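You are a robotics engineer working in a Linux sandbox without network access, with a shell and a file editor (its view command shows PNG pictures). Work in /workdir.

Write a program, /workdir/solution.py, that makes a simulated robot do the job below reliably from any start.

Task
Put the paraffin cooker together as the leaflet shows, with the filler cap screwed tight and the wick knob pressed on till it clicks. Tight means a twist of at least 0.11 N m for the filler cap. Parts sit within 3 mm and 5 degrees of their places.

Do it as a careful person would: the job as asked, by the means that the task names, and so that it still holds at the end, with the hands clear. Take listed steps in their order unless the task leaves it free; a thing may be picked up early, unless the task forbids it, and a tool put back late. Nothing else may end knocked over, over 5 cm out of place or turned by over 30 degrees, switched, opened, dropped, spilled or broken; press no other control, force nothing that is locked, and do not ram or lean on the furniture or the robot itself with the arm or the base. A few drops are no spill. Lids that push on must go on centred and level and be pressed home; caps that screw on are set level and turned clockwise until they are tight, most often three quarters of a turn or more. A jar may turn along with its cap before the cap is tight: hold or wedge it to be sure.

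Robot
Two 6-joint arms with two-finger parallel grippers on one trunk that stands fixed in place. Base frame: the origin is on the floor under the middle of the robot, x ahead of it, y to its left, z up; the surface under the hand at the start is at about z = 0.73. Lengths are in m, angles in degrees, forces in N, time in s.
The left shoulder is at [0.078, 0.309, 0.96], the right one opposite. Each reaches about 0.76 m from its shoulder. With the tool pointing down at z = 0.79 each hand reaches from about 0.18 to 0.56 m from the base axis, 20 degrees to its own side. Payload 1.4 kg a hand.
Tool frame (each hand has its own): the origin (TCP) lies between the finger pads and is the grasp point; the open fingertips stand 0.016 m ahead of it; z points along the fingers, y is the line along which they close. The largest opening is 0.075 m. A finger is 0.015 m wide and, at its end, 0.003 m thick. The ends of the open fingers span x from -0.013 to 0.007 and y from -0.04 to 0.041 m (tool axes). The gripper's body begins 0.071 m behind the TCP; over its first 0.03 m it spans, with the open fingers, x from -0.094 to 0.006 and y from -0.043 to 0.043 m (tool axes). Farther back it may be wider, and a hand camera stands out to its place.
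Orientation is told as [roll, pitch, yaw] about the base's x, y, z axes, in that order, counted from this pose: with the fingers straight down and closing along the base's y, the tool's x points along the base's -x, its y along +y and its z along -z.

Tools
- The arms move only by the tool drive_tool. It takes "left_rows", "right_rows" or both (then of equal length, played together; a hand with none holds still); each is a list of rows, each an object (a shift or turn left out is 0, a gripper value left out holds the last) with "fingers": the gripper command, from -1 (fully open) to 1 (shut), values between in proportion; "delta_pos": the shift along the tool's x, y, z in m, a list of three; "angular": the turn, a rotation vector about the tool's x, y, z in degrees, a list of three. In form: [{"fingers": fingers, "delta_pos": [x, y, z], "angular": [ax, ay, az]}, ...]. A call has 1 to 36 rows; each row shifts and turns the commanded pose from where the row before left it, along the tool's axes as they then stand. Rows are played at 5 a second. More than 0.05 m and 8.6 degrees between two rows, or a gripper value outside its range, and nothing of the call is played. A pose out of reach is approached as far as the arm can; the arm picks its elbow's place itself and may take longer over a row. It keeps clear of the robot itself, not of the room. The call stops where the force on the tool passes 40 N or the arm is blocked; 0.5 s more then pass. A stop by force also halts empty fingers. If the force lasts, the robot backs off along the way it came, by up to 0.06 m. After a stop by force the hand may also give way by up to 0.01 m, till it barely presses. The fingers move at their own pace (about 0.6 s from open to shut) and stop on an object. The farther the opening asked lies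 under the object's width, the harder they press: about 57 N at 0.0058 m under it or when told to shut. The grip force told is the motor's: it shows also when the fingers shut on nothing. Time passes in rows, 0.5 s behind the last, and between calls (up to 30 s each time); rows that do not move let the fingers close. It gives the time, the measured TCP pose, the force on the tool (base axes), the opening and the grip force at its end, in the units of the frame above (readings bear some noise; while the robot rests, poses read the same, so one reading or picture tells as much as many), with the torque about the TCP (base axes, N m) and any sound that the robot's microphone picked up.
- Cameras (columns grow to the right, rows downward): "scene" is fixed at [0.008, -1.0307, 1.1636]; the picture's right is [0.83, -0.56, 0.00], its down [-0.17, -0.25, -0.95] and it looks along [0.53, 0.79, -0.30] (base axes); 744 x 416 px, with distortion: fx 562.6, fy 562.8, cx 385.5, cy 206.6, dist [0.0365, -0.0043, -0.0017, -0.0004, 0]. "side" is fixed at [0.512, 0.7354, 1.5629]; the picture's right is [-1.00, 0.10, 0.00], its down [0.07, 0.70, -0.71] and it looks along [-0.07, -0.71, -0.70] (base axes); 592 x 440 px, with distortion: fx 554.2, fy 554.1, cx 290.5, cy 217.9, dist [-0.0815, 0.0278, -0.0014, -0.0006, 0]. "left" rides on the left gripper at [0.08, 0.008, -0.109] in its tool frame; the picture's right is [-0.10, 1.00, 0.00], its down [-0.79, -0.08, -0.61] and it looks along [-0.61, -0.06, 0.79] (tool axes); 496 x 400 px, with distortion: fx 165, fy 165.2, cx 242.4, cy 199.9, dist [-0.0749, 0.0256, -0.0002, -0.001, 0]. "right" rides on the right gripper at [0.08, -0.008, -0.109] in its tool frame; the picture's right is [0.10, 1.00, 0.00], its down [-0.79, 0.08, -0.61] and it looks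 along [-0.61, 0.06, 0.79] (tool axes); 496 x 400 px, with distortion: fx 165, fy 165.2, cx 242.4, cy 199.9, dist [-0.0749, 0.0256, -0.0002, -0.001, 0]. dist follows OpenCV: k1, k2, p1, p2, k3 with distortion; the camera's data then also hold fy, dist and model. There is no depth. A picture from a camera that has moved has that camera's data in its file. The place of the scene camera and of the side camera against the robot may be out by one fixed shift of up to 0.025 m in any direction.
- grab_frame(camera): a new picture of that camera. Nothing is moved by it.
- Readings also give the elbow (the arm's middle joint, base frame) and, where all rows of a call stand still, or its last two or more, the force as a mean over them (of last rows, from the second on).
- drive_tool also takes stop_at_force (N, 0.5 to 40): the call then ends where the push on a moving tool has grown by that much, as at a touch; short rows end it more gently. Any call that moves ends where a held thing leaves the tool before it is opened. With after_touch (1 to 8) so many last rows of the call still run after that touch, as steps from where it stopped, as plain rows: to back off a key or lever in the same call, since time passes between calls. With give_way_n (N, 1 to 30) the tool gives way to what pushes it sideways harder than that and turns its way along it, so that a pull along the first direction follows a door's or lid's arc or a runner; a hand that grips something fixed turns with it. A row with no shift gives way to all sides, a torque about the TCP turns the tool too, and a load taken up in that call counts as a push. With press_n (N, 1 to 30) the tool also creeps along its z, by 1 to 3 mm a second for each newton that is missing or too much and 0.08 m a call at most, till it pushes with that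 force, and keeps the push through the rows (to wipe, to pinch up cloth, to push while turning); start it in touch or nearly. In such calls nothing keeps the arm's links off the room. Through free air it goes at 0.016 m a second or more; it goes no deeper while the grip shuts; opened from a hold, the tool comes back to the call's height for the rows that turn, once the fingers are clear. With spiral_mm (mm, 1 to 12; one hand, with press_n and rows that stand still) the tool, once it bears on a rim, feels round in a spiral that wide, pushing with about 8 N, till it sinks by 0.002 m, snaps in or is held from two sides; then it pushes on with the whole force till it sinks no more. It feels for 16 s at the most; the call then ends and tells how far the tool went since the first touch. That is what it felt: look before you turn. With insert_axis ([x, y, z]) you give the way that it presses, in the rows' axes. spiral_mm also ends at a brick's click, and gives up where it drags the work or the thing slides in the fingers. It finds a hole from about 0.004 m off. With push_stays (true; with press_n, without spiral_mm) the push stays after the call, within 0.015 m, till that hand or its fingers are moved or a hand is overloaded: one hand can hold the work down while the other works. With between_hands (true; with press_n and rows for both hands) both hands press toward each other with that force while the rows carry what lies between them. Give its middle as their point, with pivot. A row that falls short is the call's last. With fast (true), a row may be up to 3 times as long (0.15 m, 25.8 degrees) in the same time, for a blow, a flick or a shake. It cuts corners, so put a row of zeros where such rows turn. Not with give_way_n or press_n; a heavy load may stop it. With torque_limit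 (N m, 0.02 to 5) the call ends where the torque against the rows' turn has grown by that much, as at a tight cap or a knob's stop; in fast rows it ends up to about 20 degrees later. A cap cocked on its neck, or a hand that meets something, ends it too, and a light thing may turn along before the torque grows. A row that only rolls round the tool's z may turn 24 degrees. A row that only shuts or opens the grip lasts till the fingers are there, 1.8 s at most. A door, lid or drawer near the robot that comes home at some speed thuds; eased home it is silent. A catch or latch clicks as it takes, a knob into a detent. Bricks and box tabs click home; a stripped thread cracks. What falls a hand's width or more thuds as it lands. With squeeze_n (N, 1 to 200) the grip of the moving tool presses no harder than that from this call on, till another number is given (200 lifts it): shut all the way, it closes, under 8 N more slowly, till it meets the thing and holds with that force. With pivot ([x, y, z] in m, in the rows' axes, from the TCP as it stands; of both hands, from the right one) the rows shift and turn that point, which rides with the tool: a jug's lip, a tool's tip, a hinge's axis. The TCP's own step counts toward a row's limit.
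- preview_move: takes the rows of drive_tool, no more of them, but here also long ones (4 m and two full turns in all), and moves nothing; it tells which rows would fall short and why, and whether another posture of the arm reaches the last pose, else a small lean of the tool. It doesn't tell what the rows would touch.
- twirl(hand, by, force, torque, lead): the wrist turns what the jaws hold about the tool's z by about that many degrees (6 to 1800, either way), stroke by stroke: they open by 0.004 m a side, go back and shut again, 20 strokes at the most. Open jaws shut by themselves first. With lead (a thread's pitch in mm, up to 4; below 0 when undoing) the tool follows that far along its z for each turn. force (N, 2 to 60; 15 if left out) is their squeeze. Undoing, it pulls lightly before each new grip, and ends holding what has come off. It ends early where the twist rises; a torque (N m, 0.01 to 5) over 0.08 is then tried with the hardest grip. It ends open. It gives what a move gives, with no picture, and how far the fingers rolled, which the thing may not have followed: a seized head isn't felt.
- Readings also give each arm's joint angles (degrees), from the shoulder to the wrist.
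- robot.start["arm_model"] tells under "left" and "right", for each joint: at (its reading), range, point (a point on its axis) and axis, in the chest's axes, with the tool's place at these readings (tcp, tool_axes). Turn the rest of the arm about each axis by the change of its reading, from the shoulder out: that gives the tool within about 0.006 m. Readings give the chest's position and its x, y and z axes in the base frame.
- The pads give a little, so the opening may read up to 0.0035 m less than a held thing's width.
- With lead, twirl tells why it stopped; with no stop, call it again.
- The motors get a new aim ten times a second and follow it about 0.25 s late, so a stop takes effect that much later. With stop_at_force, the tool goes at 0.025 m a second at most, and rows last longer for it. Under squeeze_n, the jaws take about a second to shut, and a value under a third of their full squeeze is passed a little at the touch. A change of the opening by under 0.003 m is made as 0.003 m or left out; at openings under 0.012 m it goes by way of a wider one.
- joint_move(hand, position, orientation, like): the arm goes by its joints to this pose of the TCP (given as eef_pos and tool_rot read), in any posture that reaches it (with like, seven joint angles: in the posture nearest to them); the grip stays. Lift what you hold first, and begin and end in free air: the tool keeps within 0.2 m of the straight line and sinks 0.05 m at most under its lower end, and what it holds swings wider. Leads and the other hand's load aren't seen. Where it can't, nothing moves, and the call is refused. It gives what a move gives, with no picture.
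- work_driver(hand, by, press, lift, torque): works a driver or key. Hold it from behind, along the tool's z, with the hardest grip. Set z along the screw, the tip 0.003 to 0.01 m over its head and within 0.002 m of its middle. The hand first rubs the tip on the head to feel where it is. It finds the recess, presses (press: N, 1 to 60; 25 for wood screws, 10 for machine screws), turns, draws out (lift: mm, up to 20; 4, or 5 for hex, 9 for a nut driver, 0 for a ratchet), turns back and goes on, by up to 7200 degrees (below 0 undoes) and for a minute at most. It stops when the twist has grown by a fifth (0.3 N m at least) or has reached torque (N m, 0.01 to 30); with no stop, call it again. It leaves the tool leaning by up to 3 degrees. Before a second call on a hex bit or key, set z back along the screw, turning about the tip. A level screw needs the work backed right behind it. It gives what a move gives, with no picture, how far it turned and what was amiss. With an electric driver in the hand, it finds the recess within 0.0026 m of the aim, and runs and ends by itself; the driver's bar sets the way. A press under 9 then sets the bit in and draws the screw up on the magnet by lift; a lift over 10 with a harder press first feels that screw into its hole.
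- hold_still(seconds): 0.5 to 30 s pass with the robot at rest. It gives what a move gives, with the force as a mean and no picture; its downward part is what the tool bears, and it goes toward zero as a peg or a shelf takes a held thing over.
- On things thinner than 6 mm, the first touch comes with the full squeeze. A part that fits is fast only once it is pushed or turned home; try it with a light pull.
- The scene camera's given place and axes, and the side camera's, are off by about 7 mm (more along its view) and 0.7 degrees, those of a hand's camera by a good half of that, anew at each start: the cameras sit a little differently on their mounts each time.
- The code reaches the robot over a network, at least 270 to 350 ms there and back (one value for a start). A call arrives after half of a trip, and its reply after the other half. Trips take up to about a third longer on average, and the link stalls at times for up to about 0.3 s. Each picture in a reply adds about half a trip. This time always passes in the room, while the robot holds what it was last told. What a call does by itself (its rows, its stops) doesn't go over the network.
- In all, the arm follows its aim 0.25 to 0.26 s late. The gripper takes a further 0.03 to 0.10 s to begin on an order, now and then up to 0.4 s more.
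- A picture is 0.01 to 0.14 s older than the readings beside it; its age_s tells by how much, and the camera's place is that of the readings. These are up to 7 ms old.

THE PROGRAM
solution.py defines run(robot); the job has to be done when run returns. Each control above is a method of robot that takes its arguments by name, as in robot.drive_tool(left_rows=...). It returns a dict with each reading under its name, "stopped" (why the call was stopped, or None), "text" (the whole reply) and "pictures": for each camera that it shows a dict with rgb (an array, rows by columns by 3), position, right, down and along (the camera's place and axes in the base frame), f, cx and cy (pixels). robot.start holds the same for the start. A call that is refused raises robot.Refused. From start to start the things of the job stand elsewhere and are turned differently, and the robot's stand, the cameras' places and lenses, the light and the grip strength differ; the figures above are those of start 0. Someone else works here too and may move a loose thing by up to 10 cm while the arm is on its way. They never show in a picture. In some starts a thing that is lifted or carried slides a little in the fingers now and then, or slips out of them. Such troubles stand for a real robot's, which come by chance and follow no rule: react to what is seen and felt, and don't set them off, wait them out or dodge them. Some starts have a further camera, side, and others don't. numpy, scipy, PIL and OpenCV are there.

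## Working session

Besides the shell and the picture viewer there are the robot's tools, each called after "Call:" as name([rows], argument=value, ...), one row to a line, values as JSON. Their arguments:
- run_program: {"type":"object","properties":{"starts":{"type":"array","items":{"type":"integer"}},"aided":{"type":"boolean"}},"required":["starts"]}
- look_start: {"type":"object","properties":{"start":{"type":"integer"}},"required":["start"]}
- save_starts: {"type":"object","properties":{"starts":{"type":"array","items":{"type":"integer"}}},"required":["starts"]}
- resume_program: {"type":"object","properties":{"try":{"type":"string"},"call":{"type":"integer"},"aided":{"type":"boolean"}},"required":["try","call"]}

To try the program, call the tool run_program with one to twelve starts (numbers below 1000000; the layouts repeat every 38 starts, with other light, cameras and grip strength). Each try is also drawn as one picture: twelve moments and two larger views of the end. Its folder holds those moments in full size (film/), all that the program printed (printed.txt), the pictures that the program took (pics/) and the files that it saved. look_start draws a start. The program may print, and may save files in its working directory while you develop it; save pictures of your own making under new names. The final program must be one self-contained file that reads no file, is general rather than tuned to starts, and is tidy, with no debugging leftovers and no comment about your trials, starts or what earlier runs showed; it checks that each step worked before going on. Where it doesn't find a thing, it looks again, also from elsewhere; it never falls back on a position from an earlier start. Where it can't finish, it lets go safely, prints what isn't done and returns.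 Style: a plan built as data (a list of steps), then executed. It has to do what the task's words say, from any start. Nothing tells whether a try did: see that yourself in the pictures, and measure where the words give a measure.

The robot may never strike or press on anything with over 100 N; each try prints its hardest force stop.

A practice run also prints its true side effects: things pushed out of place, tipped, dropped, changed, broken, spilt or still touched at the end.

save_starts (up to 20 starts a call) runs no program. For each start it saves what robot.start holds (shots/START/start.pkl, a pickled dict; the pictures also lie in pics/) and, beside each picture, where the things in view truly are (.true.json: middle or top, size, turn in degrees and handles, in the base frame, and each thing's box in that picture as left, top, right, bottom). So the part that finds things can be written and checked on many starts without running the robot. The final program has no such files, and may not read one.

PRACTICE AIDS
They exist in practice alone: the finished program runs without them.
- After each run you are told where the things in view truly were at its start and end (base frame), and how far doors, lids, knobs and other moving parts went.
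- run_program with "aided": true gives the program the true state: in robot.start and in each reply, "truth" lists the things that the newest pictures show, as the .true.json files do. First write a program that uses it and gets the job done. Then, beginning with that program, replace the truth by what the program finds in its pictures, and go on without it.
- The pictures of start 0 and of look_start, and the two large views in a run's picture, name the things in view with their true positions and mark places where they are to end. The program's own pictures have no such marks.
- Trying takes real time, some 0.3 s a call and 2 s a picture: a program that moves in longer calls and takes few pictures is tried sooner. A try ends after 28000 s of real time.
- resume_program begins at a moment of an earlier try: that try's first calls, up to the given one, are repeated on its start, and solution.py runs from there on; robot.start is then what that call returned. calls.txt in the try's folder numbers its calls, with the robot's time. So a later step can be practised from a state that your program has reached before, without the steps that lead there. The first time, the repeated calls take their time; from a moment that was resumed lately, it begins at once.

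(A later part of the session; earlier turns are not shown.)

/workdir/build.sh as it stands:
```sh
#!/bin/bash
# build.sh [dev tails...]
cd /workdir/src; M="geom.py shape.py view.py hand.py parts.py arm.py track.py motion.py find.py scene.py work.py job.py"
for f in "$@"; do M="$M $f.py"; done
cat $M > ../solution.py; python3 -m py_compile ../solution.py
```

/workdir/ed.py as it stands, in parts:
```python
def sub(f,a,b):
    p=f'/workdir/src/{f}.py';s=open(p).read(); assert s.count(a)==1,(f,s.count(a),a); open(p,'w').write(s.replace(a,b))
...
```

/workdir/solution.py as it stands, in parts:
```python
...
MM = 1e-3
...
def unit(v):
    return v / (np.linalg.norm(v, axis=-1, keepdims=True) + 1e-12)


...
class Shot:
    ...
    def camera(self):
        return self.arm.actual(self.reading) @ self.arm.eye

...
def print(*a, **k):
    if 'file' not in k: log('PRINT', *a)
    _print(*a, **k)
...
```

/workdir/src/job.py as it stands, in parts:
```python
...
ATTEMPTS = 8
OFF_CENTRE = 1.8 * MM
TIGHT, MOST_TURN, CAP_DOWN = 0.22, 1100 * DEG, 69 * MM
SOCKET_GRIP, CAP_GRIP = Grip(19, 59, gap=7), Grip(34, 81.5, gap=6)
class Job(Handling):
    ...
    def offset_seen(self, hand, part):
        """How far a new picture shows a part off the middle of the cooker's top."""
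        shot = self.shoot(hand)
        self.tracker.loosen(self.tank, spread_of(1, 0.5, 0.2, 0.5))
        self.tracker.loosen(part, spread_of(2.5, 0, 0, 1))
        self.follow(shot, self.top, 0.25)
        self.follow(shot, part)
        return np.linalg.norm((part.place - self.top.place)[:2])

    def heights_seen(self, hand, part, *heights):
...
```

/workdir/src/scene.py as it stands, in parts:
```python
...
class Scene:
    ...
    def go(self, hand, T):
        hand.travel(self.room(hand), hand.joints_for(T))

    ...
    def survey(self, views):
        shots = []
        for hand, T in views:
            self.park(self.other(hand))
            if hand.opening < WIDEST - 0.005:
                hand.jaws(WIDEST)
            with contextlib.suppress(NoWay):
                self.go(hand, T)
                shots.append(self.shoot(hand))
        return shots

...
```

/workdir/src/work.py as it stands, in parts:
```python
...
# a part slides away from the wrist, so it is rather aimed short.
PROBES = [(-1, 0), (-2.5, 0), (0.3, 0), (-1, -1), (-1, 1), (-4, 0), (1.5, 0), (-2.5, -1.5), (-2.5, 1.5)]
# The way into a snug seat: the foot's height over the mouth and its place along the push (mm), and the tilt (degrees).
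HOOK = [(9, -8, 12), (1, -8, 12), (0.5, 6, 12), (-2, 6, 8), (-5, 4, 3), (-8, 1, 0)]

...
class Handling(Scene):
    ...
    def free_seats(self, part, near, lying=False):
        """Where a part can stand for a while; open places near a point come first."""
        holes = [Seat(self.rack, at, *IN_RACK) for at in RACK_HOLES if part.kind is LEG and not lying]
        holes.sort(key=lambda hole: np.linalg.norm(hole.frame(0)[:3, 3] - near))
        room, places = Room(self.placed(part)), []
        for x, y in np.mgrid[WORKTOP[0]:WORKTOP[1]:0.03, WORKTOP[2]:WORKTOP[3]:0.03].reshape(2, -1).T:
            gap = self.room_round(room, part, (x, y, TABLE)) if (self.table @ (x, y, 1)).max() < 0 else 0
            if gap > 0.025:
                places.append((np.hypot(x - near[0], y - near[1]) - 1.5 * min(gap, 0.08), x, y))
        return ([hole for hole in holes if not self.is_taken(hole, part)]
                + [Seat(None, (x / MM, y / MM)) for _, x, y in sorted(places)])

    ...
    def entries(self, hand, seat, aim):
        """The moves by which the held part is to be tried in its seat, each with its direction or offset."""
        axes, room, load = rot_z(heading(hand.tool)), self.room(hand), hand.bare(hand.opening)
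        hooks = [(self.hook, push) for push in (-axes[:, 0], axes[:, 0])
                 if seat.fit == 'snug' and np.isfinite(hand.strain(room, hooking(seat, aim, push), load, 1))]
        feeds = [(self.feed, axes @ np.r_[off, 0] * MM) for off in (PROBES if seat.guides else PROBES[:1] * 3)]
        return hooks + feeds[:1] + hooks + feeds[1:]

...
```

```bash
cd /workdir && cp -r src src_029 && python3 - <<'E'
from ed import sub
sub('job.py', "OFF_CENTRE = 1.8 * MM\n", "OFF_CENTRE, SEEN_NEARER = 1.8 * MM, 0.7 * MM\n")
sub('job.py', '''        """How far a new picture shows a part off the middle of the cooker's top."""
''', '''        """How far a new picture shows a part off the middle of the cooker's top; it seems a little too near."""
''')
sub('job.py', "        return np.linalg.norm((part.place - self.top.place)[:2])\n",
 "        away = unit((part.place - shot.camera[:3, 3])[:2])\n        return np.linalg.norm((part.place - self.top.place)[:2] + SEEN_NEARER * away)\n")
sub('work.py', "PROBES[:1] * 3)", "LOOSE_PROBES)")
sub('work.py', "(-2.5, -1.5), (-2.5, 1.5)]\n", "(-2.5, -1.5), (-2.5, 1.5)]\nLOOSE_PROBES = [(-1.6, 0)] * 3\n")
sub('work.py', """            if gap > 0.025:
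                places.append((np.hypot(x - near[0], y - near[1]) - 1.5 * min(gap, 0.08), x, y))
""", """            if gap > 0.01:
                places.append((np.hypot(x - near[0], y - near[1]) - 1.5 * min(gap, 0.08) + (gap < 0.025), x, y))
""")
sub('scene.py', "            with contextlib.suppress(NoWay):\n                self.go(hand, T)\n                shots", "            with contextlib.suppress(Trouble):\n                self.go(hand, T)\n                shots")
E
diff -r src_029 src | head -60; cat ed.py; ./build.sh; awk 'length>120' solution.py; python3 -m pyflakes solution.py 2>&1 | head; grep -n "#" solution.py | grep -v "# ----" | cut -c1-170
```

```text
def sub(f,a,b):
    p=f'/workdir/src/{f}.py';s=open(p).read(); assert s.count(a)==1,(f,s.count(a),a); open(p,'w').write(s.replace(a,b))
def between_(f,a,b,new):
    p=f'/workdir/src/{f}.py';s=open(p).read(); i=s.index(a); j=s.index(b,i) if b else len(s); open(p,'w').write(s[:i]+new+s[j:])
python3.13: No module named pyflakes
98:# Colour directions along which a material stands out from what lies behind it.
286:# Cuts through a finger, in mm in the tool frame: z, least x, thickness.
516:STRETCHED = 28 * DEG  # the elbow's true angle under which the arm gets unsteady
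517:STIFFNESS = np.array([400, 400, 220, 18, 18, 18])  # N m / rad
784:        # Blur swells or shrinks an outline as a whole, so that is fitted along with the pose.
807:            # Straight ahead of the shoulder the errors of the joints and of the base cancel in position.
1381:# Places of the tool from which the table is seen: x, y, heading and lean (degrees).
1753:# Where a part is tried round its seat: mm along and across the hand's heading. Pressed on a rim,
1754:# a part slides away from the wrist, so it is rather aimed short.
1756:# The way into a snug seat: the foot's height over the mouth and its place along the push (mm), and the tilt (degrees).
1992:            # Lifting from the command unbends the wrist, which would wedge the part in its seat.Traceback (most recent call last):
  File "<stdin>", line 2, in <module>
  File "/workdir/ed.py", line 2, in sub
    p=f'/workdir/src/{f}.py';s=open(p).read(); assert s.count(a)==1,(f,s.count(a),a); open(p,'w').write(s.replace(a,b))
                               ~~~~^^^
FileNotFoundError: [Errno 2] No such file or directory: '/workdir/src/job.py.py'
```

```bash
cd /workdir && python3 - <<'E'
from ed import sub
sub('job', "OFF_CENTRE = 1.8 * MM\n", "OFF_CENTRE, SEEN_NEARER = 1.8 * MM, 0.7 * MM\n")
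sub('job', '''        """How far a new picture shows a part off the middle of the cooker's top."""
''', '''        """How far a new picture shows a part off the middle of the cooker's top; it seems a little too near."""
''')
sub('job', "        return np.linalg.norm((part.place - self.top.place)[:2])\n",
 "        away = unit((part.place - shot.camera[:3, 3])[:2])\n        return np.linalg.norm((part.place - self.top.place)[:2] + SEEN_NEARER * away)\n")
sub('work', "PROBES[:1] * 3)", "LOOSE_PROBES)")
sub('work', "(-2.5, -1.5), (-2.5, 1.5)]\n", "(-2.5, -1.5), (-2.5, 1.5)]\nLOOSE_PROBES = [(-1.6, 0)] * 3\n")
sub('work', """            if gap > 0.025:
                places.append((np.hypot(x - near[0], y - near[1]) - 1.5 * min(gap, 0.08), x, y))
""", """            if gap > 0.01:
                places.append((np.hypot(x - near[0], y - near[1]) - 1.5 * min(gap, 0.08) + (gap < 0.025), x, y))
""")
sub('scene', "            with contextlib.suppress(NoWay):\n                self.go(hand, T)\n                shots", "            with contextlib.suppress(Trouble):\n                self.go(hand, T)\n                shots")
E
diff -r src_029 src | head -60; ./build.sh; awk 'length>120' solution.py; python3 - <<'E'
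import ast,re,collections
s=open('/workdir/solution.py').read(); t=ast.parse(s)
names=collections.Counter(re.findall(r'\b\w+\b',s))
for n in ast.walk(t):
    if isinstance(n,(ast.FunctionDef,ast.ClassDef)) and names[n.name]<2: print('unused def',n.name)
    if isinstance(n,ast.Assign):
        for x in ast.walk(n):
            if isinstance(x,ast.Name) and isinstance(x.ctx,ast.Store) and names[x.id]<2: print('unused',x.id)
            if isinstance(x,ast.Attribute) and isinstance(x.ctx,ast.Store) and names[x.attr]<2: print('unused attr',x.attr)
print(len(s.split('\n')), 'open(' in s, 'truth' in s, s.count('print('))
E
```

```text
diff -r src_029/job.py src/job.py
28c28
< OFF_CENTRE = 1.8 * MM
---
> OFF_CENTRE, SEEN_NEARER = 1.8 * MM, 0.7 * MM
102c102
<         """How far a new picture shows a part off the middle of the cooker's top."""
---
>         """How far a new picture shows a part off the middle of the cooker's top; it seems a little too near."""
108c108,109
<         return np.linalg.norm((part.place - self.top.place)[:2])
---
>         away = unit((part.place - shot.camera[:3, 3])[:2])
>         return np.linalg.norm((part.place - self.top.place)[:2] + SEEN_NEARER * away)
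diff -r src_029/scene.py src/scene.py
134c134
<             with contextlib.suppress(NoWay):
---
>             with contextlib.suppress(Trouble):
diff -r src_029/work.py src/work.py
12a13
> LOOSE_PROBES = [(-1.6, 0)] * 3
159,160c160,161
<             if gap > 0.025:
<                 places.append((np.hypot(x - near[0], y - near[1]) - 1.5 * min(gap, 0.08), x, y))
---
>             if gap > 0.01:
>                 places.append((np.hypot(x - near[0], y - near[1]) - 1.5 * min(gap, 0.08) + (gap < 0.025), x, y))
269c270
<         feeds = [(self.feed, axes @ np.r_[off, 0] * MM) for off in (PROBES if seat.guides else PROBES[:1] * 3)]
---
>         feeds = [(self.feed, axes @ np.r_[off, 0] * MM) for off in (PROBES if seat.guides else LOOSE_PROBES)]
2615 False False 6
```

```bash
cd /workdir && cat src/parts.py | sed -n 1,141p; sed -n 163,178p src/parts.py; sed -n 1,110p src/track.py
```

```text
# --------------------------------------------------------------------------- the parts

class Grip:
    """A way to hold a part; lengths in mm.

    The fingers, `width` apart, reach down to `tip` over the part's foot. They pinch at `ahead` and
    `aside` of its axis, seen along the hand's heading, and stand off by `gap` while they are open.
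    """

    def __init__(self, width, tip, gap=9, ahead=0, aside=0, square=False):
        self.width, self.tip = width * MM, tip * MM
        self.opening = min((width + 2 * gap) * MM, WIDEST)
        self.offset = np.array([ahead, aside, 0]) * MM
        self.square = square
        self.release = max(width + 8, 13) * MM

    def holds(self, opening):
        return max(self.width - 0.005, 0.001) < opening < self.width + 0.003

    def tool(self, foot, yaw, lean):
        """The tool's frame for this grip on an upright part."""
        R = attitude(yaw, lean)
        height = self.tip - ((FINGERTIP - PINCH) @ R[2]).min()
        return frame(foot + rot_z(yaw) @ self.offset + height * UP - R @ PINCH, R)


class Falls:
    """How a part can lie: `tilts` of its axis in degrees, and `grips` whose `tip` is the pinch's place on the axis.

    Let go up to `spare` degrees short of a lesser tilt, it drops into that. A `reversible` part is the same end
    for end. The ends of others are told by `marks`, points (x, y, z, tint) on the surface, or by the radius `rim`
    of an edge that only the underside has.
    """

    def __init__(self, tilts=(), spare=0, grips=(), reversible=False, marks=(), rim=0):
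        self.tilts, self.spare, self.grips = np.array([0, *tilts]) * DEG, spare * DEG, grips
        self.reversible, self.marks, self.rim = reversible, np.reshape(marks, (-1, 4)) * [MM, MM, MM, 1], rim * MM

    def lesser(self, tilt):
        return list(self.tilts[self.tilts < tilt - 30 * DEG])


class Kind:
    """What one sort of thing looks like, what room it takes and how it is held.

    `spots` are points (x, y, z, tint) of a telling colour. `bulk` lists upright rings (x, y, inner
    radius, outer radius, foot, top) and `slabs` boxes (least corner, greatest corner), all in mm.
    `keyed` things repeat only every quarter turn.
    """

    def __init__(self, radius, height, solids, spots=(), bulk=None, slabs=(), grips=(), falls=Falls(), keyed=False):
        self.radius, self.height = radius * MM, height * MM
        self.solids, self.grips, self.falls, self.keyed = solids, grips, falls, keyed
        self.spots = np.reshape(spots, (-1, 4)) * [MM, MM, MM, 1]
        self.middle = UP * self.height / 2
        self.solid = not slabs
        self.size = np.hypot(self.radius, self.height / 2) * 1.05
        rings = [(0, 0, 0, radius, 0, height)] if bulk is None else bulk
        rows = [(x, y, (z0 + z1) / 2, (r1 - r0) / 2 if r0 else r1, 1e4, (z1 - z0) / 2, (r1 + r0) / 2 if r0 else 0)
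                for x, y, r0, r1, z0, z1 in rings]
        rows += [(*np.add(low, high) / 2, *np.subtract(high, low) / 2, -1) for low, high in slabs]
        self.bulk = np.array(rows, float) * MM
        self.core = self.bulk[:, :3] + np.maximum(self.bulk[:, 6:], 0) * [1, 0, 0]
        hull = [(0, 0, 0, radius, 0, height)] if slabs else rings
        self.balls = MM * np.array([spot for x, y, _, r, z0, z1 in hull
                                    for z in np.linspace(z0, z1, 2 + int((z1 - z0) / 40))
                                    for spot in ring(r, z, 0, int(np.clip(r / 2.5, 8, 28)), (x, y))])

    def resting(self, tilt):
        """Its frame when it leans toward x by `tilt` on a level top, with its middle over the origin."""
        if not tilt:
            return np.eye(4)
        r, z = self.solids[0].rz.T
        return frame((-self.middle[2] * np.sin(tilt), 0, (r * np.sin(tilt) - z * np.cos(tilt)).max()), rot_y(tilt))

    def attitudes(self, tilt):
        """Its frames at this tilt on the table, in all directions that look different."""
        turns = range(0, 180 if self.falls.reversible else 360, 15) if np.sin(tilt) > 0.2 else [0]
        return [on_table(0, 0, turn * DEG) @ self.resting(tilt) for turn in turns]

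    def reversed(self, T):
        """The frame T with the ends changed over."""
        return T @ frame(self.height * UP, rot_x(np.pi))


def ring(radius, height, value, count=6, at=(0, 0)):
    return [(at[0] + radius * np.cos(a), at[1] + radius * np.sin(a), height, value)
            for a in np.arange(count) * 2 * np.pi / count]


def tube(inner, outer, height):
    return Lathe([(inner, 0), (outer, 0), (outer, height), (inner, height), (inner, 0)], '.Scc.')


def puck(radius, height):
    return Lathe([(0, 0.3), (radius, 0.3), (radius, height - 0.4), (0, height - 0.4)], '.Ss.')


def rod(at=(0, 0), foot=0):
    return Lathe(np.add([(0, 0), (4, 0), (6, 2), (6, 123), (4, 125), (0, 125)], (0, foot)), '.sS.s.', ANY, at)


NECK, SPINDLE = (0, 76.9), (-76.9, 0)
SOCKETS = [(56.55 * x, 56.55 * y) for x in (1, -1) for y in (1, -1)]
IN_SOCKET = (80, 75, 49.5)
RACK_HOLES = [(x, 0) for x in (-67.5, -22.5, 22.5, 67.5)]
IN_RACK = (31, 28, 6)

GREEN_RING = Kind(99, 50, [], ring(80, 38, GREEN, 16))
TANK_BODY = Kind(99, 53, [Lathe([(0, 0), (88, 0), (95.8, 6), (99.2, 22), (97.3, 41.6), (92.7, 51.4), (50, 53),
                                 (50, 64.5)], '..ssss..', GREEN)], ring(88, 45, GREEN, 16),
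                 bulk=[(0, 0, 60, 99, 0, 20)])
BARE_TANK = Kind(99, 86, [
    *TANK_BODY.solids,
    Lathe([(50, 64.5), (54.8, 64.5), (54.8, 74.8), (52, 74.8), (52, 68), (26.5, 68), (26.5, 73.5), (23.6, 73.5),
           (23.6, 52), (17.9, 52), (17.9, 72.2), (13.2, 72.2), (13.2, 82.7), (0, 82.7)], '..c....c..c.s.')])
TANK = Kind(99, 86, [
    *BARE_TANK.solids,
    Lathe([(12.4, 50), (12.4, 78.4), (9.4, 78.4), (9.4, 50)], '|cc.', ANY, NECK),
    Lathe([(6.6, 50), (6.6, 70.3), (2.2, 70.3), (2.2, 86), (0, 86)], '|c|s.', ANY, SPINDLE),
    *(Lathe([(9.6, 50), (9.6, 75), (6.3, 75), (6.3, 50)], '|cc.', ANY, at) for at in SOCKETS)],
    spots=ring(8, 66, BRASS, 6, NECK) + ring(3, 62, BRASS, 3, SPINDLE),
    bulk=[(0, 0, 0, 99, 0, 53), (0, 0, 0, 55, 0, 75), (0, 0, 0, 14, 0, 83), (*NECK, 0, 12.5, 0, 79),
          (*SPINDLE, 0, 6.6, 0, 86), *((*at, 0, 9.6, 0, 75) for at in SOCKETS)], keyed=True)
STRAINER = Kind(12, 32, [Lathe([(0, 0.4), (8.4, 0.4), (8.4, 22), (11.7, 22), (11.7, 32), (7, 32), (7, 3), (0, 3)],
                               '.S.Scc..')], ring(9, 31, LIGHT),
                bulk=[(0, 0, 0, 8.5, 0, 22), (0, 0, 0, 12, 22, 32)], grips=[Grip(24, 22.5)],
                falls=Falls((81.5, 180), 10, [Grip(24, 27)]))
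KNOB = Kind(15, 19, [puck(14.4, 19)], ring(9, 15, DARK), grips=[Grip(30, 4)],
            falls=Falls((90, 180), 24, [Grip(30, 9.5)], rim=2.8))
CAP = Kind(17, 23, [puck(16.7, 23)], ring(11, 19, RED), grips=[Grip(34, 5)],
           falls=Falls((90, 180), 24, [Grip(34, 11.5)], rim=12.8))
CARRIER = Kind(22.6, 38, [Lathe([(18.2, 0), (22.6, 0), (22.6, 23), (22.6, 38), (18.2, 38), (18.2, 0)], '.SCcc.')],
               ring(20.4, 37, LIGHT), grips=[Grip(45, 27)],
               falls=Falls((90, 180), 20, [Grip(45, 19)],
                           marks=ring(20.4, -0.5, BRASS, 12) + ring(23, 8, BRASS, 12)
                           + ring(23, 30, LIGHT, 12) + ring(20.4, 38.5, LIGHT, 12)))
INNER_TUBE = Kind(18, 85, [tube(14.6, 17.8, 85)], ring(12, 70, DARK), grips=[Grip(36, 50)],
                  falls=Falls((90,), 8, [Grip(36, 44), Grip(36, 67)], reversible=True))
OUTER_TUBE = Kind(30, 84, [tube(26.8, 29.9, 84)], ring(24, 70, DARK), grips=[Grip(60, 52)],
                  falls=Falls((90,), 14, [Grip(60, 44), Grip(60, 67)], reversible=True))
RACK_BLOCK = box((-89, -17, 0), (89, 17, 28))
RACK = Kind(92, 28, [RACK_BLOCK, *(Lathe([(7.5, 28), (6.4, 28), (6.4, 20)], '.c.', ANY, at) for at in RACK_HOLES)],
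            bulk=[], slabs=[((-90, -18, 0), (90, 18, 29))], keyed=True)
FULL_RACK = Kind(92, 131, [RACK_BLOCK, *(rod(at, IN_RACK[2]) for at in RACK_HOLES)], keyed=True)
PACK = Kind(80, 36, [box((-75, -27.5, 0), (75, 27.5, 36))],
            [(x, y, 34, BRASS) for x in (-60, 0, 60) for y in (-21, 21)],
            bulk=[], slabs=[((-77, -29, 0), (77, 29, 38))], keyed=True)
LEAFLET_SHEET = Block([(x + dx, y, z) for dx in (0, 2) for y in (-210, 210) for x, z in ((-74, 4), (74, 261))],
                      [(0, 1), (0, 2), (1, 3), (2, 3)], LIGHT)
LEAFLET = Kind(225, 262, [LEAFLET_SHEET],
               [(x, y, z, LIGHT) for x, z in ((-69, 13), (-30, 80), (69, 252)) for y in (-200, 200)], bulk=[],
               slabs=[((-76 + 19 * k, -212, 0), (110, 212, 37 + 33 * k)) for k in range(8)], keyed=True)
ROBOT_STAND = Kind(1, 1, [], bulk=[(60, y, 0, 68, 0, 270) for y in (-300, 300)],
                   slabs=[((-120, -480, 0), (163, 480, 152))])


# --------------------------------------------------------------------------- tracking

def adjoint(T):
    R, (x, y, z) = T[:3, :3], T[:3, 3]
    return np.block([[R, np.array([[0, -z, y], [z, 0, -x], [-y, x, 0]]) @ R], [np.zeros((3, 3)), R]])


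def twist(T):
    return np.r_[T[:3, 3], vector_of(T[:3, :3])]


def spread_of(sideways, upward, tilt, turn):
    """Standard deviations of a pose, from mm and degrees."""
    return np.array([sideways * MM, sideways * MM, upward * MM, tilt * DEG, tilt * DEG, turn * DEG])


class Thing:
    """A rigid thing; its pose is told in its parent: an arm's tool, another thing, or the base.

    `perches` are the places above the table that it was last taken from or brought to, and
    `evidence` tells how well it was shown when it was last inspected.
    """

    def __init__(self, name, kind):
        self.name, self.kind = name, kind
        self.parent = self.pose = self.slots = None
        self.lost, self.fell, self.perches, self.evidence = True, False, [], 0

    def lose(self, fell=False):
        """From now on the pose only tells where the thing was last."""
        self.parent, self.pose, self.lost = None, self.world, True
        self.fell |= fell

    @property
    def world(self):
        if self.parent is None:
            return self.pose
        return (self.parent.tool if isinstance(self.parent, Arm) else self.parent.world) @ self.pose

    @property
    def place(self):
        return self.world[:3, 3]

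    @property
    def lies(self):
        return tilt_of(self.world) > 30 * DEG

    @property
    def balls(self):
        return np.c_[apply(self.world, self.kind.balls[:, :3]), self.kind.balls[:, 3]]

    @property
    def crest(self):
        """How high it reaches over the table."""
        return self.balls[:, 2].max() - TABLE

    @property
    def tilts(self):
        """The tilts that it may have; only a fall turns it right over."""
        return [tilt for tilt in self.kind.falls.tilts if self.fell or tilt < 170 * DEG]

    def doubt(self, spread, about):
        """The covariance in the thing's frame for a spread in level axes through one of its points."""
        A = adjoint(frame(about, self.world[:3, :3].T))
        return A @ np.diag(spread ** 2) @ A.T


class Shot:
    """A hand camera's picture with the readings that go with it."""

    def __init__(self, arm, data):
        self.arm, self.picture = arm, Picture(data)
        if arm.mount is None:
            arm.mount = inverse(arm.reading) @ self.picture.told
        self.reading = arm.reading = self.picture.told @ inverse(arm.mount)
        self.blocks = hand_blocks(arm.opening)

    @property
    def camera(self):
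        return self.arm.actual(self.reading) @ self.arm.eye

    def blocked(self, X, grow=0.003):
        """Which points (camera frame) are out of the picture or behind the gripper."""
        out = ~self.picture.inside(self.picture.project(X), 5) | (X[:, 2] < 0.42 * np.linalg.norm(X, axis=1))
        eye = self.arm.eye
        points = apply(eye, X)
        near = np.flatnonzero(~out & (points[:, 0] - eye[0, 3] < -0.45 * (points[:, 2] - eye[2, 3])))
        for block in self.blocks if len(near) else ():
            out[near] |= block.first_hit(points[near], eye[:3, 3] - points[near], grow) < 1
        return out


class Fit:
    """How a shape's edges sit in one picture: a correction to its pose, and how well they agree."""

    def __init__(self, shift, information=None, pull=None, quality=0.0, count=0):
        self.shift, self.information, self.pull = shift, information, pull
        self.quality, self.count = quality, count


def edge_offsets(picture, uv, normal, tint, width):
    """How far along its normal each edge point finds its edge, and how surely."""
    reach = max(2, round(2.5 * width))
    offsets = np.arange(-reach, reach + 0.01, 0.5)
    strength = picture.contrast(uv, normal, tint, offsets)
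    a, b, c = strength[:, :-2], strength[:, 1:-1], strength[:, 2:]
    peak = np.where((b > a) & (b >= c) & (b > 5), b, 0)
    place = offsets[1:-1] + np.clip(0.25 * (a - c) / np.minimum(a - 2 * b + c, -1e-6), -0.3, 0.3)
    weight = peak / (peak + 15) * np.exp(-place ** 2 / (2 * width ** 2)) * peak / (peak.max(1, keepdims=True) + 1e-6)
    total = weight.sum(1)
```

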